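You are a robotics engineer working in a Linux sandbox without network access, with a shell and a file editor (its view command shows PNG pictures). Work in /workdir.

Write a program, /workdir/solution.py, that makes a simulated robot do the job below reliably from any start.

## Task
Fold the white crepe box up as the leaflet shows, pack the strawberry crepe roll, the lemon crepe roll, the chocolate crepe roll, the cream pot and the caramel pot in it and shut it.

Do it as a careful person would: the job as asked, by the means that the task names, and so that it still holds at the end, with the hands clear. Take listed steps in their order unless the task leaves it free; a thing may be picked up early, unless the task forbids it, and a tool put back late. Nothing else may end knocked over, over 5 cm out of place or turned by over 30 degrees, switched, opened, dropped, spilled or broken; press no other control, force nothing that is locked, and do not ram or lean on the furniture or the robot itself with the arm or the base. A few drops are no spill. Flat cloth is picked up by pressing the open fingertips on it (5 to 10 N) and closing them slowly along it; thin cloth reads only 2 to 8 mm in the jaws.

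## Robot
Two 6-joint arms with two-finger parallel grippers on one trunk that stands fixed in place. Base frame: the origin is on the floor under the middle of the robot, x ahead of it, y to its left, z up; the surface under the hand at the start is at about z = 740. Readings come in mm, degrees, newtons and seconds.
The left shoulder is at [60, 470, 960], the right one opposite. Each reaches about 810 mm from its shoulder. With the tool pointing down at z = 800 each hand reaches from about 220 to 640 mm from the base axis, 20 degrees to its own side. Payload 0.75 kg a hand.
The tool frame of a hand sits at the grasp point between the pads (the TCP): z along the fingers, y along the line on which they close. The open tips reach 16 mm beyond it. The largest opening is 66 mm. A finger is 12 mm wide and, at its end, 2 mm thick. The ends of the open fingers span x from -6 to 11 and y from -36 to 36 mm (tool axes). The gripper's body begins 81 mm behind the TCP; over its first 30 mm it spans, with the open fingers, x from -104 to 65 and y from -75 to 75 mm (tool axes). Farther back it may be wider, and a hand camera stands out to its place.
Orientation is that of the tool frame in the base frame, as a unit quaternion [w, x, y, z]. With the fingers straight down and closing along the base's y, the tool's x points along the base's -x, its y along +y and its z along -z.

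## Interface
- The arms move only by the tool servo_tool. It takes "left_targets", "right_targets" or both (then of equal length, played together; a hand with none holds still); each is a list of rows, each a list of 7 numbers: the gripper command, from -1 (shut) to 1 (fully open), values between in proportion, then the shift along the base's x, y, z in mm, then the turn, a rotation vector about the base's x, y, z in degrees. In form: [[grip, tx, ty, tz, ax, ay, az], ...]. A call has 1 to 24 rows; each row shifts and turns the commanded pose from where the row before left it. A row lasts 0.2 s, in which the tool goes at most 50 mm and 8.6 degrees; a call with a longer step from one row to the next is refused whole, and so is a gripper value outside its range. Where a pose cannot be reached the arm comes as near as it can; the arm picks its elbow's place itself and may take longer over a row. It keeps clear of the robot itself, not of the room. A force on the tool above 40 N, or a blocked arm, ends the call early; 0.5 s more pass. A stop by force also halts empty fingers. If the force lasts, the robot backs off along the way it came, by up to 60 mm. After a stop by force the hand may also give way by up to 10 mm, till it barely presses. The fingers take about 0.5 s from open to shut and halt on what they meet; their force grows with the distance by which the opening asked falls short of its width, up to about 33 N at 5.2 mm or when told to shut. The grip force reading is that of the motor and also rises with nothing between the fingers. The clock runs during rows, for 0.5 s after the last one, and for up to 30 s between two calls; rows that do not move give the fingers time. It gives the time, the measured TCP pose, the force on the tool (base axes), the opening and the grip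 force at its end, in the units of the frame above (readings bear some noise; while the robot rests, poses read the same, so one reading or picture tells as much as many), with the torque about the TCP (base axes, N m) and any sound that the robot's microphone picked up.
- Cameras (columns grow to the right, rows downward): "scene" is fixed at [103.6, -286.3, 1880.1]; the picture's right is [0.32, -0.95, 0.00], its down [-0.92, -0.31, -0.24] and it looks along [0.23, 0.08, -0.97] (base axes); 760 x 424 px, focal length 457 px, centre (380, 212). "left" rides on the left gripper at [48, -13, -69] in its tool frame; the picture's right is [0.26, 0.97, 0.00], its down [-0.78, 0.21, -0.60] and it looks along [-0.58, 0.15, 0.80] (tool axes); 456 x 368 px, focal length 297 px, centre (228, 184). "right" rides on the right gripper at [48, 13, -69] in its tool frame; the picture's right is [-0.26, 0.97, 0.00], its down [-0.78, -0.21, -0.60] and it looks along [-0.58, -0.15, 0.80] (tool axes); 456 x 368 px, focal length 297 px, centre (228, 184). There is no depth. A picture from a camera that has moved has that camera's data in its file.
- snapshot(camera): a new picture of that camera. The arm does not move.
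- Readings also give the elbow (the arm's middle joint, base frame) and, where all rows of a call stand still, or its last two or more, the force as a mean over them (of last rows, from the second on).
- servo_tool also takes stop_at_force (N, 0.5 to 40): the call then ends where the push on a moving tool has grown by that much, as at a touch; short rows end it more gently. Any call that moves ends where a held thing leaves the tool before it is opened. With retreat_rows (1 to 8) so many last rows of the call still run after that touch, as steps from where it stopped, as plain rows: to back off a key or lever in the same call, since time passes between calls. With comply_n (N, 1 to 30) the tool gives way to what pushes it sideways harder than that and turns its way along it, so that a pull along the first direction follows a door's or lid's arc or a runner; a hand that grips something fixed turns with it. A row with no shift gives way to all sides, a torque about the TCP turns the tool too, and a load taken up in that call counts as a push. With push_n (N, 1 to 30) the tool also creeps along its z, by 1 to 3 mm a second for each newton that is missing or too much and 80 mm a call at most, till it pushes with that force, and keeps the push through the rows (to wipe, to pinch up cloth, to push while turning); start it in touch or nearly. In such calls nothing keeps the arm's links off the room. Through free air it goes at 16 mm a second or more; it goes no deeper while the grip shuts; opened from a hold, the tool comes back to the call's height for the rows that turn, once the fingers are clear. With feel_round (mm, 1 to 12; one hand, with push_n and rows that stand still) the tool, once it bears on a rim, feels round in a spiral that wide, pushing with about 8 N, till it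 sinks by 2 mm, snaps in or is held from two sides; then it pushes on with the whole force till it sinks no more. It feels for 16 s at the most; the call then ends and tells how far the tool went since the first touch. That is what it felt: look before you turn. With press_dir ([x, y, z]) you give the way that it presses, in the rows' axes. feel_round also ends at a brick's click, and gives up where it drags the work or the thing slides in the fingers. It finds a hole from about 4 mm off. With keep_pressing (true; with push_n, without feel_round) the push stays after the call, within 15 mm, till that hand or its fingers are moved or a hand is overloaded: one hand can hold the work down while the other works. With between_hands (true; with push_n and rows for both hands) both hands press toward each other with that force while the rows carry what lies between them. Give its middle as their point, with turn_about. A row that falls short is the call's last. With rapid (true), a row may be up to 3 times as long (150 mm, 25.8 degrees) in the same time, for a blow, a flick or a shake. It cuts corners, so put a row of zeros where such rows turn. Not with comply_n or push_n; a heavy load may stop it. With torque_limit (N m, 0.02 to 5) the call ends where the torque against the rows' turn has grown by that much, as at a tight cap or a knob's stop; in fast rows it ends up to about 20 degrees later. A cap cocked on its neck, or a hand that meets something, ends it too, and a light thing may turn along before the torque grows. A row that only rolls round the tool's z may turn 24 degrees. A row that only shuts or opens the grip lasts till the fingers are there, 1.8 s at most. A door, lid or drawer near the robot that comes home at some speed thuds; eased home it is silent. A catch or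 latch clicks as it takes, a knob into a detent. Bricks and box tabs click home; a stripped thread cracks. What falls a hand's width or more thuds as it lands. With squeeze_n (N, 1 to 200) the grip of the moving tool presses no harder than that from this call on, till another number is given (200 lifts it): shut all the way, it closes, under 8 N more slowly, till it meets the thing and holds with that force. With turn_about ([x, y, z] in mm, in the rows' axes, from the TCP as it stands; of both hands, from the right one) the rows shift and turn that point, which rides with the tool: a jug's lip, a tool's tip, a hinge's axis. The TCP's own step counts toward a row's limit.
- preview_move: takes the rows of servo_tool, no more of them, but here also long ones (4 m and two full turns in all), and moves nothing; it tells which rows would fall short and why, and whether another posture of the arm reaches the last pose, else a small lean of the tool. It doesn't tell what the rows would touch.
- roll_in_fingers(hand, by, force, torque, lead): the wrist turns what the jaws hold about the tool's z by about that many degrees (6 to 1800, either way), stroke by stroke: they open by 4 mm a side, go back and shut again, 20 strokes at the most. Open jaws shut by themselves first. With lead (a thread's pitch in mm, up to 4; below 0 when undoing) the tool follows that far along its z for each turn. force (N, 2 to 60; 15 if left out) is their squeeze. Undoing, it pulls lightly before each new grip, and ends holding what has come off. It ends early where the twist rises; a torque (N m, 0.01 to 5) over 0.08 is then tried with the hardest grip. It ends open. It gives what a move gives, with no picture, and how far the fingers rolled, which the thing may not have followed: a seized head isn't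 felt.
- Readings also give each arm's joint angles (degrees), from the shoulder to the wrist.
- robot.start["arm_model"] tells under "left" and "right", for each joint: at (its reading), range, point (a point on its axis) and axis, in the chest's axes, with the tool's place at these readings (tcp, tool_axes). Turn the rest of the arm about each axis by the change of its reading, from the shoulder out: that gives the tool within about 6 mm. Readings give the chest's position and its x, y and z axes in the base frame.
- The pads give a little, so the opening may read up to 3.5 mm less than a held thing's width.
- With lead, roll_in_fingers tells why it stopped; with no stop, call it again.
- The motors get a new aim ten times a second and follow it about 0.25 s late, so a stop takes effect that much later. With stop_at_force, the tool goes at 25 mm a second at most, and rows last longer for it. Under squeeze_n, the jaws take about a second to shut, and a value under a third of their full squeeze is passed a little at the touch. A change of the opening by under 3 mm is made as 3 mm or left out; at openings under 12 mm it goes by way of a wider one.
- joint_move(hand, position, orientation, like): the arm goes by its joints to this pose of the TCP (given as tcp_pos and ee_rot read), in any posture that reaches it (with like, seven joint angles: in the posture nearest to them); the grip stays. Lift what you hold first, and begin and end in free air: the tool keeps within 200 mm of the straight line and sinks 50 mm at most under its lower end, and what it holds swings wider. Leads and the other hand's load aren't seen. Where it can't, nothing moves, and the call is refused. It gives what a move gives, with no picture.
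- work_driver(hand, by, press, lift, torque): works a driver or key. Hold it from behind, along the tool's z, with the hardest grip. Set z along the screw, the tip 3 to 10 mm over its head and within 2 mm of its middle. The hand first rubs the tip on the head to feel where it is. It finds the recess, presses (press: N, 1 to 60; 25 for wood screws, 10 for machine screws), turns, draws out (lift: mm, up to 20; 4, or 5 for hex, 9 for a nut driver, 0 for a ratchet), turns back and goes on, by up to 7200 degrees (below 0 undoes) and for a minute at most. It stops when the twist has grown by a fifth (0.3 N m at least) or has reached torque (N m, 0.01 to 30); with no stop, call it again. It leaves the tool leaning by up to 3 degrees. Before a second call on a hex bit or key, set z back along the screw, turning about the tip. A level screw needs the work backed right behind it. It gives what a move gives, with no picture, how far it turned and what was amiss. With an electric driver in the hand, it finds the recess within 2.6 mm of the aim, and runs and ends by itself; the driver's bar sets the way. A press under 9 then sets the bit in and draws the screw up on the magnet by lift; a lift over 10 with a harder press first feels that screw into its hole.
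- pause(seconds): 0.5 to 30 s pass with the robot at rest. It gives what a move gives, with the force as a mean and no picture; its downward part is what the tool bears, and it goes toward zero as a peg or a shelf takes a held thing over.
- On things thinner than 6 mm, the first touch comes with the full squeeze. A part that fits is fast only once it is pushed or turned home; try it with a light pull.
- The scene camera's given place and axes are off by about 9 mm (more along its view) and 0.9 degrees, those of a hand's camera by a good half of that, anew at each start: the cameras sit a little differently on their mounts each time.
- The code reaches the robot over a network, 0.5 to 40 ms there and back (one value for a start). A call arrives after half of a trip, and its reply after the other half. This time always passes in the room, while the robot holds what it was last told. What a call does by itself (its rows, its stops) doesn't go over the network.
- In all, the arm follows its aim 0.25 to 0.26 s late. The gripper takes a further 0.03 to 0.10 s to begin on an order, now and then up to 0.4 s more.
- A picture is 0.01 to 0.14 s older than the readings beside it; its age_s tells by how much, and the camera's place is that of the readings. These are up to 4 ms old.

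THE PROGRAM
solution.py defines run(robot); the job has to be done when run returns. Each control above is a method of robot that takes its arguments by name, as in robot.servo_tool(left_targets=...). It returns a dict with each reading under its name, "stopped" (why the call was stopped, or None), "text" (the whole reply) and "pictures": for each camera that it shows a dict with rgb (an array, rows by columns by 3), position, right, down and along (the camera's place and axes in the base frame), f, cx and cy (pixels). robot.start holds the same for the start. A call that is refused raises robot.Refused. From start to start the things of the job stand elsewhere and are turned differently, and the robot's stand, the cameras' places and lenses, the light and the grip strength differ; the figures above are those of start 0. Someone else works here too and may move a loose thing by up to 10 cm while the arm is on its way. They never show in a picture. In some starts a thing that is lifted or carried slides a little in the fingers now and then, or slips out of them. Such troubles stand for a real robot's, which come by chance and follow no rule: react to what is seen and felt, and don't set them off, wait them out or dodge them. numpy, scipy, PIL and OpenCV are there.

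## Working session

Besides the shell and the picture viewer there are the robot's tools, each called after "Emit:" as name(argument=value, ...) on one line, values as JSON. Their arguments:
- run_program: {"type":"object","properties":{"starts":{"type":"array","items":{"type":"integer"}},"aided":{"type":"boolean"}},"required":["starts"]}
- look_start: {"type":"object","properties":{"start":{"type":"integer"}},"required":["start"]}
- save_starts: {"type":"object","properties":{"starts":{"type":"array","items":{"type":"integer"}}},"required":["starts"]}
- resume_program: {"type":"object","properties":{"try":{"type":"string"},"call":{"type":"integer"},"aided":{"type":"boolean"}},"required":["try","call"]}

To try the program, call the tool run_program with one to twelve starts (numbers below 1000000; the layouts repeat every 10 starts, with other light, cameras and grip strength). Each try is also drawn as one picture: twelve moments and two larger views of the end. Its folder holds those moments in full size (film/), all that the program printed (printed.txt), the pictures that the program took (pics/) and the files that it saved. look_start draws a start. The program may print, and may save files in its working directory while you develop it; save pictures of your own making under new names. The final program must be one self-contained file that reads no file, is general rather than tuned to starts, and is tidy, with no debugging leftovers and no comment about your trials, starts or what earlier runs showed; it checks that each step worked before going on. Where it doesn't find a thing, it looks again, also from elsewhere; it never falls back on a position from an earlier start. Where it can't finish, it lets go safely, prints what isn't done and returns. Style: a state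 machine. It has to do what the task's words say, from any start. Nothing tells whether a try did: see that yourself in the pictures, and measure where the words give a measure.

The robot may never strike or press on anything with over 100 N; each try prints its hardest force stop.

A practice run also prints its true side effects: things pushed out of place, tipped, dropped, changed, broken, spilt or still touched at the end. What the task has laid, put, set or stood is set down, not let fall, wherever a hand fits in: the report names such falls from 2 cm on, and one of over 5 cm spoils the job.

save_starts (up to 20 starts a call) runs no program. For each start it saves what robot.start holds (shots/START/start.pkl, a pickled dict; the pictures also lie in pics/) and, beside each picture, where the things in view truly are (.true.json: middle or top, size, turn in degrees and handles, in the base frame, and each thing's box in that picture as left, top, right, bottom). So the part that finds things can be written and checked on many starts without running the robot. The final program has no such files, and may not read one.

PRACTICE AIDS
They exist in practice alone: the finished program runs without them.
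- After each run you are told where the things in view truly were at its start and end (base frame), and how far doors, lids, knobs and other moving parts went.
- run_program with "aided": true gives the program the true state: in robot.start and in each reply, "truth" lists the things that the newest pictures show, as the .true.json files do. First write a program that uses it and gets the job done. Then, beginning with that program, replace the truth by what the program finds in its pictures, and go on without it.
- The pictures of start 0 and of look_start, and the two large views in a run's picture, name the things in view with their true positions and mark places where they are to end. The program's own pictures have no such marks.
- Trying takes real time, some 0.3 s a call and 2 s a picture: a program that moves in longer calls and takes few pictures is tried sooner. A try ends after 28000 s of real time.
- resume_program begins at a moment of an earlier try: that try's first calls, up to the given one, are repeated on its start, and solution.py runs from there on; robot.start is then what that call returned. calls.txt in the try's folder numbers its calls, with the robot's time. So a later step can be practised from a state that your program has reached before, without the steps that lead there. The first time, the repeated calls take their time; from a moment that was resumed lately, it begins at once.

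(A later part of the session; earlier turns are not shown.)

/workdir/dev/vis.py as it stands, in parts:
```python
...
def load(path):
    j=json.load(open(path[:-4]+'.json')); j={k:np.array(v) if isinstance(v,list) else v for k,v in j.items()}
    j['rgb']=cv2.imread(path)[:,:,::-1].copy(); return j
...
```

```bash
cd /workdir; ls; ls dev tmp runs | head -120; cat dev/lib.py
```

```text
dev
pics
runs
shots
solution.py
start0
tmp
dev:
__pycache__
exp_cycle.py
exp_trials.py
fit0.py
fit1.py
lib.py
vis.py

runs:
002_start1
003_start7
004_start7
005_start22
005_start7
006_start7
007_start7
008_start1
009_start1
010_start1
011_start1
012_start1
013_start1
014_start1
015_start1
016_start1
017_start0
018_start0
019_start0
020_start0
021_start3
022_start3
023_start3
024_start3
025_start3
026_start3
027_start3
028_start3
029_start13
029_start3
030_start3
031_start3
032_start0
032_start10
032_start20
033_start0
034_start0
035_start0
035_start3
036_start0
036_start3

tmp:
fr.py
fr2.py
fr3.py
fr4.py
geo.py
kp.py
last.sh
log.sh
m1.png
m2.png
mont.py
mos.npy
mos.py
reach.py
tips.py
import numpy as np, time, json, pickle
from scipy.spatial.transform import Rotation as Rot
np.set_printoptions(precision=1,suppress=True,linewidth=200)
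def q2R(q): return Rot.from_quat([q[1],q[2],q[3],q[0]]).as_matrix()
def R2q(R):
    q=Rot.from_matrix(R).as_quat(); return [q[3],q[0],q[1],q[2]]
DOWN=np.diag([-1.,1,-1])
def rot(ax,a):
    ax=np.array(ax,float); return Rot.from_rotvec(np.radians(a)*ax/np.linalg.norm(ax)).as_matrix()
def rx(a): return rot([1,0,0],a)
def ry(a): return rot([0,1,0],a)
def rz(a): return rot([0,0,1],a)
def V(*a): return np.array(a,float)
def unit(v): v=np.array(v,float); return v/np.linalg.norm(v)
def rv(R): return np.degrees(Rot.from_matrix(R).as_rotvec())
SH={'left':V(60,470,960),'right':V(60,-470,960)}
SG={'left':-1,'right':1}
def fk(h,q):
    s=SG[h]; q=list(q)
    R=rz(s*q[0])@ry(q[1]); e=SH[h]+R@V(59.5,0,300)
    R=R@ry(q[3]); w=e+R@V(0,0,300)
    R=R@rz(s*q[4])@ry(q[5])@rz(s*q[6])
    return w+R@V(0,0,199.8),R,e,w
def ik(h,p,R,flip=False):
    s=SG[h]; w=np.array(p)-199.8*R[:,2]-SH[h]
    a=np.degrees(np.arctan2(w[1],w[0])); r=np.hypot(w[0],w[1]); L=np.hypot(59.5,300); d=np.linalg.norm(w)
    c=(d*d-L*L-300*300)/(2*L*300)
    if c>1: return None
    off=np.degrees(np.arctan2(59.5,300)); el=np.degrees(np.arccos(c))
    q2=np.degrees(np.arctan2(r,w[2])-np.arctan2(300*np.sin(np.radians(el)),L+300*c))-off
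    q4=el+off
    M=(rz(a)@ry(q2+q4)).T@R
    e=Rot.from_matrix(M).as_euler('ZYZ',degrees=True)
    if flip: e=V(e[0]+180,-e[1],e[2]+180)
    e=(e+180)%360-180
    return V(s*a,q2,0,q4,s*e[0],e[1],s*e[2])
def frame(z,y):
    z=unit(z); y=np.array(y,float); y=unit(y-z*(y@z)); return np.column_stack([np.cross(y,z),y,z])
class Bot:
    def __init__(s,robot):
        s.r=robot; s.last=robot.start
        s.cmd={h:[np.array(s.last[h+'_tcp_pos']),q2R(s.last[h+'_ee_rot'])] for h in SH}
        s.g={h:(1. if s.last[h+'_opening']>60 else -1. if s.last[h+'_opening']<6 else s.last[h+'_opening']/33-1) for h in SH}
    def pos(s,h): return np.array(s.last[h+'_tcp_pos'])
    def R(s,h): return q2R(s.last[h+'_ee_rot'])
    def F(s,h): return np.array(s.last[h+'_force'])
    def rows(s,h,wps,v,w):
        out=[];p,R=s.cmd[h]
        for p2,R2 in wps:
            p2=np.array(p2,float); R2=R if R2 is None else R2
            n=max(1,int(np.ceil(np.linalg.norm(p2-p)/v-1e-6)),int(np.ceil(np.linalg.norm(rv(R2@R.T))/w-1e-6)))
            out+=[[float(s.g[h]),*map(float,(p2-p)/n),*map(float,rv(R2@R.T)/n)]]*n
            p,R=p2,R2
        s.cmd[h]=[p,R]
        return out
    def go(s,v=40,w=8,hold=0,left=None,right=None,**kw):
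        rows={}
        for h,wp in (('left',left),('right',right)):
            if wp is None: continue
            rows[h]=s.rows(h,wp if isinstance(wp,list) else [wp],v,w)
        n=max(len(r) for r in rows.values())+hold
        for h in rows: rows[h]+=[[float(s.g[h]),0,0,0,0,0,0]]*(n-len(rows[h]))
        for i in range(0,n,24):
            s.last=s.r.servo_tool(**{h+'_targets':r[i:i+24] for h,r in rows.items()},**kw)
            bad=[(k,s.last[k]) for k in s.last if 'reach' in k or 'sound' in k or 'heard' in k]
            if bad: print('!!',bad)
            if s.last['stopped'] or any('reach' in k for k,_ in bad):
                print('STOP',s.last['stopped'])
                for h in rows: s.cmd[h]=[s.pos(h),s.R(h)]
                break
        return s.last
    def by(s,h,d,**kw): return s.go(**{h:(s.cmd[h][0]+np.array(d),None)},**kw)
    def grip(s,h,g,n=3,**kw):
        s.g[h]=g; s.last=s.r.servo_tool(**{h+'_targets':[[g,0,0,0,0,0,0]]*n},**kw)
    def snap(s,*cams):
        for c in cams: r=s.r.snapshot(camera=c); s.last=r if 'left_tcp_pos' in r else {**s.last,**r}
        return r['pictures'][c]
    def show(s,h,tag=''):
        print(tag,h,'t',s.last['t'],'cmd',s.cmd[h][0],'err',s.pos(h)-s.cmd[h][0],'rerr',rv(s.R(h)@s.cmd[h][1].T),'F',s.F(h),'op',s.last[h+'_opening'])
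    def truth(s): return {t['name'].replace('white crepe box ','').replace('white crepe ',''):t for t in s.last.get('truth',[])}
    def ang(s,tag=''):
        T=s.truth()
        print(tag,'box',(T['box']['centre'],T['box']['yaw'],T['box']['tilt']) if 'box' in T else None,{''.join(w[0] for w in k.split()).upper():t['now'] for k,t in T.items() if 'now' in t and abs(t['now'])>.6})
JI=[0,1,3,4,5,6]
def jac(h,q):
    p,R,_,_=fk(h,q); J=np.zeros((6,7))
    for j in JI:
        p2,R2,_,_=fk(h,np.array(q)+np.eye(7)[j]*1e-3); J[:3,j]=(p2-p)/np.radians(1e-3)/1000; J[3:,j]=rv(R2@R.T)/1e-3
    return J
def grav(h,q):
    def pe(q):
        p,R,e,w=fk(h,q); return (0.5*(SH[h][2]+e[2])*0.8+0.5*(e[2]+w[2])*0.7+0.8*(w+R@V(-10,0,100))[2])*9.81e-3
    return np.array([(pe(q+np.eye(7)[j]*.01)-pe(q))/np.radians(.01) for j in range(7)])

DEAD=V(.15,.68,0,.42,.2,.22,.2)
SAGK=V(0,.16,0,.17,1.0,.1,.3)
KP=V(.8,.21,0,.21,.8,.35,2.)
TIP=V(0,0,16)
class Ctl:
    def __init__(s,robot,state=None):
        s.r=robot; s.last=robot.start; s.pics={}
        s.cmd={};s.q={};s.dir={};s.bias={};s.g={};s.tip={};s.load={}
        for h in SH:
            s.cmd[h]=(s.pos(h)+V(1,0,8),DOWN.copy()); s.q[h]=s.qm(h); s.dir[h]=np.zeros(7); s.bias[h]=np.zeros(7); s.g[h]=1.; s.tip[h]=TIP.copy(); s.load[h]=np.zeros(3)
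        s.ncall=0
        if state:
            s.__dict__.update(pickle.load(open(state,'rb')))
    def mark(s,name):
        pickle.dump({k:v for k,v in s.__dict__.items() if k not in('r',)},open(name+'.pkl','wb')); print('MARK',name,'call',s.ncall)
    def pos(s,h): return np.array(s.last[h+'_tcp_pos'])
    def R(s,h): return q2R(s.last[h+'_ee_rot'])
    def F(s,h): return np.array(s.last[h+'_force'])
    def qm(s,h):
        q=ik(h,s.pos(h),s.R(h)); return np.array(s.last[h+'_joint angles']) if q is None else q
    def tipm(s,h): return s.pos(h)+s.R(h)@s.tip[h]
    def des(s,h):
        p,R,_,_=fk(h,s.q[h]); return p+R@s.tip[h],R
    def row(s,h,q,F):
        dq=q-s.q[h]; s.dir[h]=np.clip(s.dir[h]+dq/.08,-1,1); s.q[h]=q
        d=s.dir[h]
        qc=q+s.bias[h]+SAGK*grav(h,q)+DEAD*d
        if np.any(F): qc=qc+KP*(jac(h,q)[:3].T@F)
        p,R,_,_=fk(h,qc); p0,R0=s.cmd[h]; s.cmd[h]=(p,R)
        return [float(s.g[h]),*map(float,p-p0),*map(float,rv(R@R0.T))]
    def plan(s,h,wps,v,w):
        p,R=s.des(h); out=[]
        for wp in wps:
            p2=np.array(wp[0],float); R2=R if wp[1] is None else wp[1]
            r=rv(R2@R.T); n=max(1,int(np.ceil(np.linalg.norm(p2-p)/v-1e-3)),int(np.ceil(np.linalg.norm(r)/w-1e-3)))
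            for i in range(1,n+1):
                Ri=Rot.from_rotvec(np.radians(r*i/n)).as_matrix()@R
                q=ik(h,p+(p2-p)*i/n-Ri@s.tip[h],Ri)
                if q is None: raise ValueError(f'unreachable {h} {p2}')
                out.append(q)
            p,R=p2,R2
        return out
    def go(s,v=28,w=6,hold=0,left=None,right=None,**kw):
        Q={h:s.plan(h,wp if isinstance(wp,list) else [wp],v,w) for h,wp in (('left',left),('right',right)) if wp is not None}
        n=max(len(r) for r in Q.values())+hold
        for i in range(0,n,24):
            rows={h+'_targets':[s.row(h,q[min(k,len(q)-1)],s.load[h]) for k in range(i,min(n,i+24))] for h,q in Q.items()}
            if not s.send(rows,**kw): return False
        return True
    def send(s,rows,**kw):
        s.last=s.r.servo_tool(**rows,**kw); s.ncall+=1; pickle.dump((s.ncall,dict(s.cmd),dict(s.q),dict(s.dir),{k:v for k,v in s.last.items() if k not in('pictures','text')}),open('trace.pkl','ab'))
        extra=[l for l in s.last['text'].split('\n') if not l.startswith(('t:','left_','right_','chest','left joints','right joints'))]
        if extra: print('!!',s.ncall,extra)
        if s.last['stopped'] or any('reach' in k for k in s.last):
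            for h in SH:
                if h+'_targets' in rows: s.cmd[h]=(s.pos(h),s.R(h)); s.q[h]=s.qm(h)
            if 'stop_at_force' not in kw and 'held thing' not in str(s.last['stopped']): s.snap('scene'); raise Abort()
            return False
        return True
    def settle(s,*hs,n=2,tol=.8):
        for i in range(n):
            rows={}
            for h in hs:
                if np.linalg.norm(s.tipm(h)-s.des(h)[0])<tol: continue
                e=s.q[h]-s.qm(h)
                same=e*s.dir[h]>0
                s.bias[h]+=np.where(np.abs(s.dir[h])>.9,e,0)
                s.dir[h]=np.where(np.abs(e)>.04,np.sign(e),s.dir[h])
                rows[h+'_targets']=[s.row(h,s.q[h],s.load[h])]
            if not rows: break
            s.send(rows)
    def by(s,h,d,**kw): return s.go(**{h:(s.des(h)[0]+np.array(d),None)},**kw)
    def grip(s,h,g,n=3,**kw):
        s.g[h]=g; s.send({h+'_targets':[[g,0,0,0,0,0,0]]*n},**kw)
    def snap(s,*cams):
        for c in cams:
            r=s.r.snapshot(camera=c); s.ncall+=1; s.pics[c]=r['pictures'][c]
            if 'truth' in r: s.last={**s.last,'truth':r['truth']}
        return s.pics[c]
    def show(s,h,tag=''):
        print(s.ncall,tag,h,'des',s.des(h)[0],'err',s.tipm(h)-s.des(h)[0],'F',s.F(h))
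    truth=Bot.truth; ang=Bot.ang
    def boxframe(s):
        T=s.truth(); c=np.array(T['box']['centre']); c[2]=740; return c,rz(T['box']['yaw'])

class Abort(Exception): pass
def experiment(f):
    def run(robot):
        import sys,traceback
        out=sys.stdout; sys.stdout=open('log.txt','w',buffering=1)
        try: f(robot)
        except Exception: print(traceback.format_exc()[-700:]); print('ABORTED',file=out)
        sys.stdout=out
    return run
def settip(s,h,t): s.tip[h]=np.array(t,float)
Ctl.settip=settip
def touch(s,h,step=2.5,n=12,sink=1.0):
    e0=(s.tipm(h)-s.des(h)[0])[2]
    for i in range(n):
        z=s.tipm(h)[2]; s.by(h,[0,0,-step]); e=(s.tipm(h)-s.des(h)[0])[2]
        if z-s.tipm(h)[2]<step*.4 and e-e0>2.2: break
    else: print('no touch'); raise Abort()
    z=s.tipm(h)[2]; print('touch',h,'z',round(z,1),'e0',round(e0,1),'e',round(e,1),'F',s.F(h))
    return z-e0-sink
Ctl.touch=touch
def trace(run):
    import glob; f=open(glob.glob(f'/workdir/runs/{run}*/trace.pkl')[0],'rb'); out=[]
    while True:
        try: out.append(pickle.load(f))
        except EOFError: return out
def seq(s,h,items,**kw):
    for i in range(0,len(items),24):
        rows=[]
        for p,R,g in items[i:i+24]:
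            q=ik(h,p,R)
            if q is None: raise ValueError(f'unreachable {h} {p}')
            s.g[h]=float(np.clip(g,-1,1)); rows.append(s.row(h,q,s.load[h]))
        if not s.send({h+'_targets':rows},**kw): return False
    return True
Ctl.seq=seq
def land(s,h,z0=742,depth=7):
    p=s.des(h)[0]; s.go(**{h:(V(p[0],p[1],z0-depth),None)},v=5)
    z=s.tipm(h)[2]; print('land',h,round(z,1),'F',s.F(h)); return z
Ctl.land=land
def resume(robot,run,n):
    b=Ctl(robot); t=[x for x in trace(run) if x[0]<=n][-1]
    b.ncall,b.cmd,b.q,b.dir=n,t[1],t[2],t[3]; b.last={**t[4],**robot.start}
    for h in SH: b.g[h]=1. if b.last[h+'_opening']>62 else -1.
    return b
def jplan(s,h,p,R,v=42,w=7.6):
    q1=ik(h,np.array(p)-R@s.tip[h],R)
    if q1 is None or abs(q1[6])>172 or abs(q1[4])>172 or q1[5]>124 or q1[1]>69: raise ValueError(f'unreachable {h} {p} {q1}')
    q0=s.q[h]
    for n in range(1,200):
        Q=[q0+(q1-q0)*i/n for i in range(n+1)]; F=[fk(h,q) for q in Q]
        if all(np.linalg.norm(a[0]-c[0])<v and np.linalg.norm(rv(a[1]@c[1].T))<w for a,c in zip(F,F[1:])): return Q[1:]
def jgo(s,**to):
    Q={h:jplan(s,h,*t) for h,t in to.items()}; n=max(len(r) for r in Q.values())
    for i in range(0,n,24):
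        s.send({h+'_targets':[s.row(h,q[min(k,len(q)-1)],s.load[h]) for k in range(i,min(n,i+24))] for h,q in Q.items()})
Ctl.jgo=jgo
```

```bash
cd /workdir; cat dev/fit0.py; cat dev/fit1.py; cat dev/vis.py; cat tmp/last.sh tmp/log.sh; cat solution.py
```

```text
import sys; sys.path.insert(0,'/workdir/dev')
from lib import *
import cv2
from scipy.optimize import least_squares
def mir(P): return [(-x,y) for x,y in P]
half=[(0,-216),(39,-216),(39,-218.7),(73,-218.7),(73,-216),(96,-216),(96,-166),None,(104.3,-161.8),(143,-161.8),(153,-141),(153,-103.1),None,(154.7,-103.1),(154.7,103.1),None,(153,103.1),(153,141),(143,161.8),(104.3,161.8),None,(139.3,215),(139.3,300),None,(92,364),(81,407.2),(0,407.2),None,(74,-101.7),(38,-101.7),None,(38,-97.9),(74,-97.9),None,(103,-159),(103,-107),None,(104.3,-107),(104.3,-159),None,(102,107),(102,159),None,(104.3,159),(104.3,107)]
def samples(step=5):
    P=[];N=[]
    for a,b in zip(half,half[1:]):
        if a is None or b is None: continue
        a=np.array(a,float);b=np.array(b,float);L=np.linalg.norm(b-a)
        if L<6 or abs(abs(a[0])-103)<1.4 and abs(a[0]-b[0])<.1: continue
        n=max(1,int(L/step)); t=(b-a)/L
        for i in range(n):
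            p=a+(b-a)*(i+.5)/n; nn=np.array([t[1],-t[0]])
            if abs(p[1]+99.8)<3 and abs(p[0])<80: nn=np.array([0,-np.sign(p[1]+99.8)])
            for s in (1,-1): P.append([s*p[0],p[1],3.2]); N.append([s*nn[0],nn[1],0])
    return np.array(P),np.array(N)
def camof(pic): return np.array(pic['position']),np.column_stack([pic['right'],pic['down'],pic['along']])
def pj(pic,p,R,P):
    d=(P-p)@R; z=np.maximum(d[:,2:],5); return d[:,:2]/z*pic['f']+[pic['cx']-.5,pic['cy']-.5],d[:,2]
def samp(im,uv): 
    s=uv.shape[:-1]; u=uv.reshape(-1,uv.shape[-2],2).astype(np.float32); return cv2.remap(im,u[...,0],u[...,1],cv2.INTER_LINEAR,borderMode=cv2.BORDER_REPLICATE).reshape(s)
def fit(pic,c,B,mask):
    P,N=samples(); P=c+P@B.T; N=N@B.T; p0,R0=camof(pic)
    g=np.log(pic['rgb'].astype(np.float32).mean(2)+25)
    H,W=g.shape
    def pose(x): return p0+x[:3],Rot.from_rotvec(np.radians(x[3:])).as_matrix()@R0
    def geom(x):
        p,R=pose(x); uv,z=pj(pic,p,R,P); T=np.cross(N,[0,0,1.]); t=pj(pic,p,R,P+T)[0]-uv; n=np.column_stack([t[:,1],-t[:,0]]); n/=np.linalg.norm(n,axis=1)[:,None]+1e-9
        n*=np.sign(((pj(pic,p,R,P+N)[0]-uv)*n).sum(1))[:,None]; return uv,n,z
    x=np.zeros(6); gb=cv2.GaussianBlur(g,(0,0),2.5); gx=cv2.Sobel(gb,cv2.CV_32F,1,0)/8*(1-mask); gy=cv2.Sobel(gb,cv2.CV_32F,0,1)/8*(1-mask)
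    best=(-1e9,)
    for roll in np.arange(-6,6.1,1.5):
        xx=np.r_[0,0,0,R0[:,2]*roll]; uv,n,z=geom(xx); ok=(z>30)&(uv[:,0]>-30)&(uv[:,0]<W+30)&(uv[:,1]>-30)&(uv[:,1]<H+30); uv=uv[ok];n=n[ok]
        D=np.array([(a,b) for a in range(-42,43,3) for b in range(-42,43,3)]); U=uv[None]+D[:,None]; ins=(U[...,0]>1)&(U[...,0]<W-2)&(U[...,1]>1)&(U[...,1]<H-2)
        s=(np.clip(-(samp(gx,U)*n[:,0]+samp(gy,U)*n[:,1]),-.02,.06)*ins).sum(1)*(1-.1*(D**2).sum(1)/42**2); i=s.argmax()
        if s[i]>best[0]: best=(s[i],xx,D[i],uv,ok)
    _,xx,D,uv,ok=best
    x=least_squares(lambda x:np.r_[(pj(pic,*pose(x),P[ok])[0]-uv-D).ravel()/10,x[:3]/3],xx).x
    for rng in (12,8,5,3,2.5):
        uv,n,z=geom(x); ok=(z>30)&(uv[:,0]>4)&(uv[:,0]<W-5)&(uv[:,1]>4)&(uv[:,1]<H-5); I=np.nonzero(ok)[0]
        t=np.arange(-rng,rng+.1,.25); U=uv[I,None]+n[I,None]*t[None,:,None]
        lin=np.exp(g); d=(samp(lin,U-n[I,None]*.7)-samp(lin,U+n[I,None]*.7))/samp(lin,U-n[I,None]*2); d=d*(samp(mask,U).max(1)<.5)[:,None]
        k=d.argmax(1); good=(d.max(1)>.08)&(k>0)&(k<len(t)-1); I=I[good]; Q=U[good,k[good]]
        r=least_squares(lambda x:np.r_[((pj(pic,*pose(x),P[I])[0]-Q)*n[I]).sum(1),x[:3]/20],x,loss='cauchy',f_scale=max(.7,rng/5)); x=r.x
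    J=r.jac; cov=np.linalg.inv(J.T@J)*.5**2*4
    return x,pose(x),dict(n=len(I),rms=np.median(np.abs(r.fun[:-3])),sd=np.sqrt(np.diag(cov)),cov=cov,Q=Q,I=I,nn=n[I],P=P[I],uv=geom(x)[0][ok])
def boxpose(T):
    c=np.array(T['box']['centre']); c[2]=740; d=np.array(T['lid flap']['centre'])-np.array(T['inner wall']['centre']); return c,rz(np.degrees(np.arctan2(d[1],d[0]))-90)
def fmask(out,h):
    m=np.max([o['pic']['rgb'].mean(2) for o in out if o['h']==h],0)<75
    return cv2.dilate(m.astype(np.uint8),np.ones((9,9))).astype(np.float32)
if __name__=='__main__':
    for run in sys.argv[1:]:
        T,out=pickle.load(open(f'runs/{run}/cal.pkl','rb')); c,B=boxpose(T); ims=[]; M={h:fmask(out,h) for h in SH}
        for o in out:
            x,(p,R),inf=fit(o['pic'],c,B,M[o['h']]); o.update(x=x,cam=(p,R),inf=inf)
            p0,R0=camof(o['pic']); dR=R@R0.T; tip=o['pos']+o['R'][:,2]*16; tt=p+dR@(tip-p0)
            print(o['h'][0],np.array(o['q'])[JI].round(0),'tip',tt-tip,'rot',x[3:],'tool',o['R'].T@x[3:],inf['n'],round(inf['rms'],2),inf['sd'][:3].max().round(1))
            im=o['pic']['rgb'][:,:,::-1].copy()
            for u in inf['uv']: cv2.circle(im,tuple(np.round(u).astype(int)),1,(0,0,255),-1)
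            ims.append(cv2.resize(im,None,fx=.55,fy=.55,interpolation=cv2.INTER_AREA))
        ims+=[ims[0]*0]*(-len(ims)%7); cv2.imwrite('tmp/m1.png',np.vstack([np.hstack(ims[i:i+7]) for i in range(0,len(ims),7)]))
        pickle.dump((T,out),open(f'runs/{run}/fit.pkl','wb'))
from fit0 import *
def E(r): return Rot.from_rotvec(np.radians(r)).as_matrix()
def model(kind,x,o):
    h=o['h']; p0,R0=camof(o['pic']); pt,Rt=o['pos'],o['R']; cp=Rt.T@(p0-pt)+x[:3]; cR=E(x[3:6])@Rt.T@R0; y=x[6:]
    q=ik(h,pt,Rt); dq=np.zeros(7)
    if 'j' in kind: dq[JI]=y[:6]; y=y[6:]
    if 'g' in kind: dq[[1,3,5]]+=y[:3]*grav(h,q)[[1,3,5]]*[.3,.5,2]; y=y[3:]
    if 'd' in kind: dq[JI]+=y[:6]*o['dir'][JI]*.3; y=y[6:]
    p,R,_,_=fk(h,q+dq)
    if 'w' in kind: p=p+y[:3]*3; R=E(y[3:6])@R; y=y[6:]
    return p+R@cp,R@cR,p+R[:,2]*16-pt-Rt[:,2]*16
if __name__=='__main__':
  for run in sys.argv[1:]:
    T,out=pickle.load(open(f'runs/{run}/fit.pkl','rb'))
    for h in SH:
        O=[o for o in out if o['h']==h and o['inf']['sd'][:3].max()<6]
        for kind in ('j','w','jg','jd','jw','jgd'):
            n=6+sum(dict(j=6,g=3,d=6,w=6)[k] for k in kind)
            def res(x):
                r=[]
                for o in O:
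                    p,R,_=model(kind,x,o); i=o['inf']; r.append(((pj(o['pic'],p,R,i['P'])[0]-i['Q'])*i['nn']).sum(1))
                return np.concatenate(r+[x[:3]/3,x[3:6]*2,x[6:]/2])
            r=least_squares(res,np.zeros(n),loss='cauchy',f_scale=1.5)
            print(run,h,kind.ljust(4),'med %.2f p90 %.2f'%(np.median(np.abs(r.fun)),np.percentile(np.abs(r.fun),90)),r.x[:6],r.x[6:])
import numpy as np, cv2, json, pickle
def load(path):
    j=json.load(open(path[:-4]+'.json')); j={k:np.array(v) if isinstance(v,list) else v for k,v in j.items()}
    j['rgb']=cv2.imread(path)[:,:,::-1].copy(); return j
def proj(c,P):
    d=np.asarray(P,float)-c['position']; z=d@c['along']
    return np.stack([c['cx']+c['f']*(d@c['right'])/z,c['cy']+c['f']*(d@c['down'])/z],-1)
def back(c,uv,z):
    uv=np.asarray(uv,float); d=c['along']+((uv[...,0:1]-c['cx'])*c['right']+(uv[...,1:2]-c['cy'])*c['down'])/c['f']
    return c['position']+d*((z-c['position'][2])/d[...,2:3])
def top(c,z,x0=0,x1=900,y0=-750,y1=750,s=2.,grid=100):
    xs=np.arange(x1,x0,-s);ys=np.arange(y1,y0,-s)
    P=np.stack([*np.meshgrid(xs,ys,indexing='ij'),np.full((len(xs),len(ys)),z)],-1)
    uv=proj(c,P).astype(np.float32)-0.5
    im=cv2.remap(c['rgb'],uv[...,0],uv[...,1],cv2.INTER_CUBIC)[:,:,::-1].copy()
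    if grid:
        for x in range(int(np.ceil(x0/grid)*grid),int(x1),grid):
            for y in range(int(np.ceil(y0/grid)*grid),int(y1),grid):
                cv2.circle(im,(int((y1-y)/s),int((x1-x)/s)),1,(0,255,255) if x and y else (0,0,255),-1)
    return im
#!/bin/bash
# usage: last.sh run cols scale [from]
R=$(ls -d /workdir/runs/$1* | head -1)
python3 /workdir/tmp/mont.py $2 /workdir/tmp/m1.png $3 $(ls $R/pics/*.png | grep -v 000_ | grep -E "${4:-.}")
#!/bin/bash
N=$(ls -d /workdir/runs/* | xargs -n1 basename | cut -d_ -f1 | sort -n | tail -1)
for R in /workdir/runs/${N}_*; do echo $R; cat $R/log.txt; done
import sys; sys.path.insert(0,'/workdir/dev')
from lib import *
@experiment
def run(robot):
    b=Ctl(robot); c,B=b.boxframe(); out=[]
    b.go(left=(V(330,400,1000),DOWN),right=(V(330,-400,1000),DOWN)); b.snap('scene'); T=b.truth()
    def lean(dx,dy,y): return frame([-np.tan(np.radians(dx)),-np.tan(np.radians(dy)),-1],y)
    for h,s in (('left',1),('right',-1)):
        P=[((400,200,930),0,0,(0,1,0)),((400,200,850),0,0,(0,1,0)),((330,200,850),0,45,(0,1,0)),((430,250,850),0,45,(0,1,0)),((450,130,850),-20,25,(0,1,0)),
           ((380,20,880),-10,25,(0,1,0)),((400,100,880),0,0,(-1,1,0)),((400,100,880),0,0,(-1,.3,0)),((400,200,880),0,0,(1,1,0)),((400,250,880),0,0,(1,0,0)),((480,270,860),10,15,(1,0,0)),((480,250,860),-40,10,(1,0,0)),((330,250,860),40,10,(1,0,0)),((330,250,860),0,15,(1,0,0)),
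           ((480,200,880),0,0,(1,-1,0)),((400,200,880),25,0,(0,1,0)),((400,200,850),0,0,(0,1,0))]
        for p,dx,dy,y in P:
            try: b.jgo(**{h:(V(p[0],s*p[1],p[2]),lean(dx,s*dy,(s*y[0],y[1],0)))})
            except ValueError as e: print(e); continue
            b.grip(h,1,n=1); pic=b.snap(h); out.append(dict(h=h,pic=pic,pos=b.pos(h),R=b.R(h),q=b.last[h+'_joint angles'],dir=b.dir[h].copy()))
            pickle.dump((T,out),open('cal.pkl','wb'))
        b.jgo(**{h:(V(330,s*400,1000),DOWN)})
```

View /workdir/start0/pics/000_scene.png

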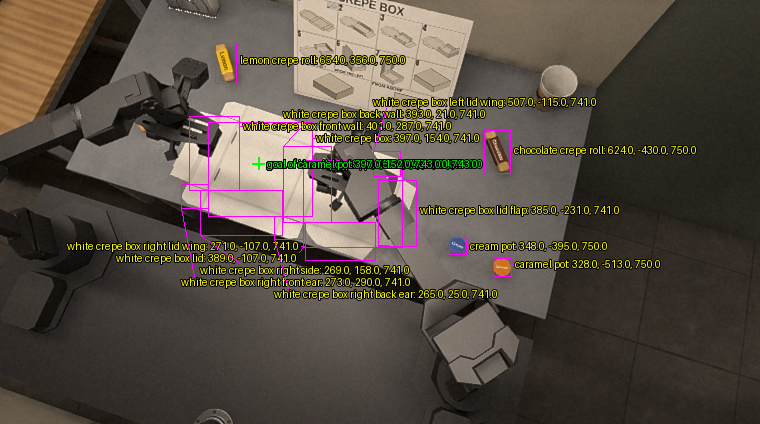

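```bash
cd /workdir; python3 - <<'E'
import json
j=json.load(open('shots/0/pics/000_scene.true.json')) if False else None
import glob
print(glob.glob('shots/0/*')+glob.glob('shots/0/pics/*'))
f=[x for x in glob.glob('shots/0/**/*scene*.true.json',recursive=True)][0]
j=json.load(open(f))
for t in (j if isinstance(j,list) else j.get('things',j)): print(t)
E
ls pics; ls runs/002_start1/pics runs/003_start7/pics | head -40; cat dev/exp_cycle.py; cat dev/exp_trials.py
```

```text
['shots/0/start.pkl', 'shots/0/pics', 'shots/0/pics/000_scene.png', 'shots/0/pics/000_left.json', 'shots/0/pics/000_left.png', 'shots/0/pics/000_scene.json', 'shots/0/pics/000_scene.true.json', 'shots/0/pics/000_right.true.json', 'shots/0/pics/000_right.png', 'shots/0/pics/000_left.true.json', 'shots/0/pics/000_right.json']
{'name': 'white crepe box', 'centre': [397.0, 154.0, 741.0], 'size': [203.0, 213.0, 3.0], 'yaw': 178.0, 'tilt': 0, 'foot_top_z': [740.0, 743.0], 'box': [208, 122, 312, 216]}
{'name': 'strawberry crepe roll', 'centre': [451.0, 466.0, 750.0], 'size': [120.0, 32.0, 21.0], 'yaw': -32.0, 'tilt': 0, 'foot_top_z': [740.0, 761.0]}
{'name': 'white crepe box inside', 'top': [397.0, 152.0, 743.0], 'size': [176.0, 176.0], 'yaw': 178.0}
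{'name': 'lemon crepe roll', 'centre': [654.0, 356.0, 750.0], 'size': [120.0, 32.0, 21.0], 'yaw': -144.0, 'tilt': 0, 'foot_top_z': [740.0, 761.0], 'box': [215, 43, 236, 83]}
{'name': 'chocolate crepe roll', 'centre': [624.0, -430.0, 750.0], 'size': [120.0, 32.0, 21.0], 'yaw': -144.0, 'tilt': 0, 'foot_top_z': [740.0, 761.0], 'box': [484, 130, 510, 173]}
{'name': 'cream pot', 'centre': [348.0, -395.0, 750.0], 'size': [43.0, 43.0, 21.0], 'yaw': -99.0, 'tilt': 0, 'foot_top_z': [740.0, 761.0], 'box': [449, 237, 466, 254]}
{'name': 'caramel pot', 'centre': [328.0, -513.0, 750.0], 'size': [43.0, 43.0, 21.0], 'yaw': -80.0, 'tilt': 0, 'foot_top_z': [740.0, 761.0], 'box': [493, 258, 511, 276]}
{'name': 'white crepe box right lid wing', 'centre': [271.0, -107.0, 741.0], 'handles': [[254.0, -119.0, 741.0]], 'moves': 'turns', 'axis': [0.03, 1.0, 0.0], 'pivot': [292.0, -104.0, 741.0], 'now': 0.0, 'shut_open': [90.0, 0.0], 'box': [305, 222, 375, 260]}
{'name': 'white crepe box lid', 'centre': [389.0, -107.0, 741.0], 'moves': 'turns', 'axis': [-1.0, 0.03, 0.0], 'pivot': [392.0, -6.0, 741.0], 'now': 0.0, 'shut_open': [90.0, 0.0], 'box': [303, 160, 402, 247]}
{'name': 'white crepe box lid flap', 'centre': [385.0, -231.0, 741.0], 'handles': [[384.0, -246.0, 741.0]], 'moves': 'turns', 'axis': [-1.0, 0.03, 0.0], 'pivot': [386.0, -209.0, 741.0], 'now': 0.0, 'shut_open': [90.0, 0.0], 'box': [378, 180, 416, 246]}
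{'name': 'white crepe box right side', 'centre': [269.0, 158.0, 741.0], 'moves': 'turns', 'axis': [0.03, 1.0, 0.0], 'pivot': [295.0, 157.0, 741.0], 'now': 0.0, 'shut_open': [90.0, 0.0], 'box': [200, 190, 282, 235]}
{'name': 'white crepe box right front ear', 'centre': [273.0, 290.0, 741.0], 'handles': [[278.0, 313.0, 741.0]], 'moves': 'turns', 'axis': [1.0, -0.03, 0.0], 'pivot': [271.0, 261.0, 741.0], 'now': -0.0, 'shut_open': [90.0, 0.0], 'box': [181, 184, 208, 208]}
{'name': 'white crepe box front wall', 'centre': [401.0, 287.0, 741.0], 'moves': 'turns', 'axis': [1.0, -0.03, 0.0], 'pivot': [400.0, 260.0, 741.0], 'now': -0.0, 'shut_open': [90.0, 0.0], 'box': [189, 116, 239, 190]}
{'name': 'white crepe box right back ear', 'centre': [265.0, 25.0, 741.0], 'handles': [[268.0, 2.0, 741.0]], 'moves': 'turns', 'axis': [-1.0, 0.03, 0.0], 'pivot': [265.0, 55.0, 741.0], 'now': 0.0, 'shut_open': [90.0, 0.0], 'box': [274, 216, 303, 239]}
{'name': 'white crepe box back wall', 'centre': [393.0, 21.0, 741.0], 'moves': 'turns', 'axis': [-1.0, 0.03, 0.0], 'pivot': [393.0, 47.0, 741.0], 'now': -0.0, 'shut_open': [90.0, 0.0], 'box': [283, 146, 331, 222]}
{'name': 'white crepe box left lid wing', 'centre': [507.0, -115.0, 741.0], 'handles': [[522.0, -127.0, 741.0]], 'moves': 'turns', 'axis': [-0.03, -1.0, 0.0], 'pivot': [486.0, -110.0, 741.0], 'now': 0.0, 'shut_open': [90.0, 0.0], 'box': [373, 151, 400, 176]}
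runs/002_start1/pics:
000_left.json
000_left.png
000_right.json
000_right.png
000_scene.json
000_scene.png

runs/003_start7/pics:
000_left.json
000_left.png
000_right.json
000_right.png
000_scene.json
000_scene.png
002_scene.json
002_scene.png
004_left.json
004_left.png
006_left.json
006_left.png
009_left.json
009_left.png
011_left.json
011_left.png
013_left.json
013_left.png
import sys; sys.path.insert(0,'/workdir/dev')
from lib import *
@experiment
def run(robot):
    b=Ctl(robot); c,B=b.boxframe(); W=lambda *p:c+B@V(*p)
    h='left'; o=B[:,0]; ax=np.cross(o,[0,0,1]); R0=frame([0,0,-1],-o)
    a0=0; Rr=lambda a:rot(ax,a+a0)@R0
    op=lambda:b.last[h+'_opening']
    def st(tag):
        r=b.R(h)@V(0,op()/2+1,16); m=(V(*b.last[h+'_ft_torque'])-np.cross(r/1000,b.F(h)))@ax
        print(tag,'op',op(),b.last[h+'_grasp_force'],'tip',b.pos(h)+r-p,'F',b.F(h),'M %.2f'%m,end=''); b.ang()
    def mv(a1,a2,w1,w2,g=None,n=None,hold=0,**kw):
        n=n or int(max(1,abs(a2-a1)/4,abs(w2-w1)/5)); it=[]
        for t in list(np.arange(1,n+1)/n)+[1]*hold:
            R=Rr(a1+(a2-a1)*t); w=w1+(w2-w1)*t; it.append((p-R@V(0,w/2+1,16),R,w/33-1 if g is None else g))
        b.seq(h,it,**kw)
    b.settip(h,(0,34,16))
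    Y=-70; X=95
    b.go(left=(W(X,Y,90),Rr(0)),right=(V(330,-400,1000),None)); b.snap('left')
    b.go(left=(W(0,0,12),Rr(0)),v=20); b.land(h,743,8); b.by(h,[40,55,0],v=10); b.by(h,[0,0,35]); c,B=b.boxframe(); b.ang()
    o=B[:,0]; ax=np.cross(o,[0,0,1]); R0=frame([0,0,-1],-o)
    b.go(left=(W(X,Y,12),Rr(6)),v=15); z1=b.land(h,743,6)
    b.go(left=(W(X,Y,25),Rr(-10)),v=15); b.land(h,752,6); z2=(b.pos(h)+b.R(h)@V(0,-34,16))[2]
    a0=np.degrees((z2-z1)/68); print('z',z1,z2,'roll',a0); b.by(h,[0,0,15])
    b.go(left=(W(X,Y,12),Rr(0)),v=15); b.land(h,z1,3); p=b.des(h)[0]; b.snap('left'); b.mark('s')
    b.load[h]=V(0,0,-12)
    mv(0,0,66,66,g=1); mv(0,0,66,58,g=-1,n=5,squeeze_n=14); st('sq')
    mv(0,8,op(),op(),g=-1,squeeze_n=14); st(8); assert op()>45
    mv(8,30,op(),op(),g=-1,squeeze_n=20); st(30)
    mv(30,52,op(),op(),g=-1,squeeze_n=20); st(52); b.mark('a')
    for cyc in range(5):
        w=op(); w2=min(66,w+16)
        mv(52,52,w,w2,squeeze_n=200,hold=2); st('open')
        mv(52,0,w2,66); st('back')
        mv(0,0,66,48,g=-1,n=4,hold=2,squeeze_n=200); st('closed')
        mv(0,25,op(),op(),g=-1); st(25)
        mv(25,52,op(),op(),g=-1); st(52); b.snap('left'); b.mark(f'c{cyc}')
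        if op()<10: break
    w=op(); mv(52,10,w,w,g=-1); st('10'); mv(10,0,w,66); st('open'); b.snap('left')
    for i in range(2): robot.pause(seconds=10); mv(0,0,66,66); st('wait')
import sys; sys.path.insert(0,'/workdir/dev')
from lib import *
@experiment
def run(robot):
    b=Ctl(robot); h='left'; c,B=b.boxframe(); W=lambda *p:c+B@V(*p); o=B[:,0]; ax=np.cross(o,[0,0,1]); R0=frame([0,0,-1],-o); Rr=lambda a:rot(ax,a)@R0
    b.settip(h,(0,34,16)); X,Y=95,-70
    b.go(left=(W(X,Y,90),Rr(0)),right=(V(330,-400,1000),None)); b.snap('left')
    b.go(left=(W(0,0,12),Rr(0)),v=20); b.land(h,743,8); b.by(h,[40,45,0],v=10); b.by(h,[0,0,35]); c,B=b.boxframe()
    b.go(left=(W(X,Y,12),Rr(6)),v=15); z1=b.land(h,743,6)
    b.go(left=(W(X,Y,25),Rr(-10)),v=15); b.land(h,752,6); z2=(b.pos(h)+b.R(h)@V(0,-34,16))[2]; print('z',z1,z2)
    dz=z2-z1
    op=lambda:b.last[h+'_opening']
    b.by(h,[0,0,12])
    for N,H,a0,pitch,yaw,X in [(n,0,np.degrees(dz/53)+a,0,0,98) for a in (0,-.8) for n in (10,20)]:
        c,B=b.boxframe(); W=lambda *p:c+B@V(*p)
        o=B[:,0]; ax=np.cross(o,[0,0,1]); R0=rot(o,pitch)@rz(yaw)@frame([0,0,-1],-o)
        Rr=lambda a:rot(ax,a+a0)@R0
        def mv(a1,a2,w1,w2,g=None,n=None,hold=0,**kw):
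            n=n or int(max(1,abs(a2-a1)/4,abs(w2-w1)/5)); it=[]
            for t in list(np.arange(1,n+1)/n)+[1]*hold:
                R=Rr(a1+(a2-a1)*t); w=w1+(w2-w1)*t; it.append((p-R@V(0,w/2+1,16),R,w/33-1 if g is None else g))
            b.seq(h,it,**kw)
        b.g[h]=1
        b.go(left=[(W(X-3,-70,14),Rr(0)),(W(X,-70,9),Rr(0)),(W(X,-70,0),Rr(0))],v=5); p=b.des(h)[0]
        b.load[h]=V(0,0,-14)
        mv(0,0,66,154-X,g=-1,n=4,hold=3,squeeze_n=N); r=b.R(h)@V(0,op()/2+1,16); m=(V(*b.last[h+'_ft_torque'])-np.cross(r/1000,b.F(h)))@ax; print('M %.2f'%m,'z',(b.pos(h)+r)[2].round(1),rv(b.R(h)@R0.T)@ax); o0=op(); g0=b.last[h+'_grasp_force']; b.load[h]=V(0,0,-14)-o*H; best=0
        for a in range(0,15,3):
            mv(a,a+3,op(),op(),g=-1,squeeze_n=N); th=b.truth()['right side']['now']; best=max(best,th); print('  v %.1f'%(3.2+53*np.sin(np.radians(th))-((b.pos(h)+b.R(h)@V(0,-op()/2-1,16))[2]-z2)),th,op(),end='')
            if op()<45: break
        print((N,H,a0,pitch,yaw,X),'op',o0,g0,'max',best,'slipped' if op()<45 else 'held')
        b.load[h]=V(0,0,0)
        if op()>45: mv(a+3,0,op(),op(),g=-1)
        b.settip(h,(0,op()/2+1,16)); b.by(h,[0,0,12]); b.grip(h,1); b.settip(h,(0,34,16)); c,B=b.boxframe(); b.go(left=[(W(140,-20,14),Rr(12)),(W(140,-20,-3),None),(W(140,-20,-3)+V(478,133,740)-c,None),(W(140,-20,16)+V(478,133,740)-c,None)],v=10); b.ang()
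```

```bash
cd /workdir; cat tmp/mont.py; ls runs/004_start7/pics runs/005_start22/pics runs/005_start7/pics runs/006_start7/pics| grep png; bash tmp/last.sh 003_start7 4 0.8
```

```text
import sys,cv2,numpy as np
def mont(files,cols,out,scale=1):
    ims=[cv2.imread(f) for f in files]
    h=max(i.shape[0] for i in ims);w=max(i.shape[1] for i in ims)
    rows=(len(ims)+cols-1)//cols
    M=np.zeros((rows*h,cols*w,3),np.uint8)
    for k,i in enumerate(ims):
        r,c=divmod(k,cols);M[r*h:r*h+i.shape[0],c*w:c*w+i.shape[1]]=i
        cv2.putText(M,files[k].split('/')[-1][:-4] if 'shots' not in files[k] else files[k].split('/')[1],(c*w+3,r*h+14),0,0.5,(0,255,0),1)
    if scale!=1: M=cv2.resize(M,None,fx=scale,fy=scale,interpolation=cv2.INTER_AREA if scale<1 else cv2.INTER_CUBIC)
    cv2.imwrite(out,M)
if __name__=='__main__':
    mont(sys.argv[4:],int(sys.argv[1]),sys.argv[2],float(sys.argv[3]))
000_left.png
000_right.png
000_scene.png
002_scene.png
007_left.png
035_right.png
036_scene.png
038_right.png
040_right.png
041_left.png
044_right.png
071_right.png
072_left.png
000_left.png
000_right.png
000_scene.png
002_scene.png
005_left.png
006_right.png
017_left.png
018_right.png
028_left.png
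029_right.png
040_left.png
041_right.png
051_left.png
052_right.png
000_left.png
000_right.png
000_scene.png
002_scene.png
005_left.png
006_right.png
017_left.png
018_right.png
029_left.png
030_right.png
040_left.png
041_right.png
052_left.png
053_right.png
000_left.png
000_right.png
000_scene.png
016_left.png
017_scene.png
027_left.png
037_left.png
038_scene.png
```

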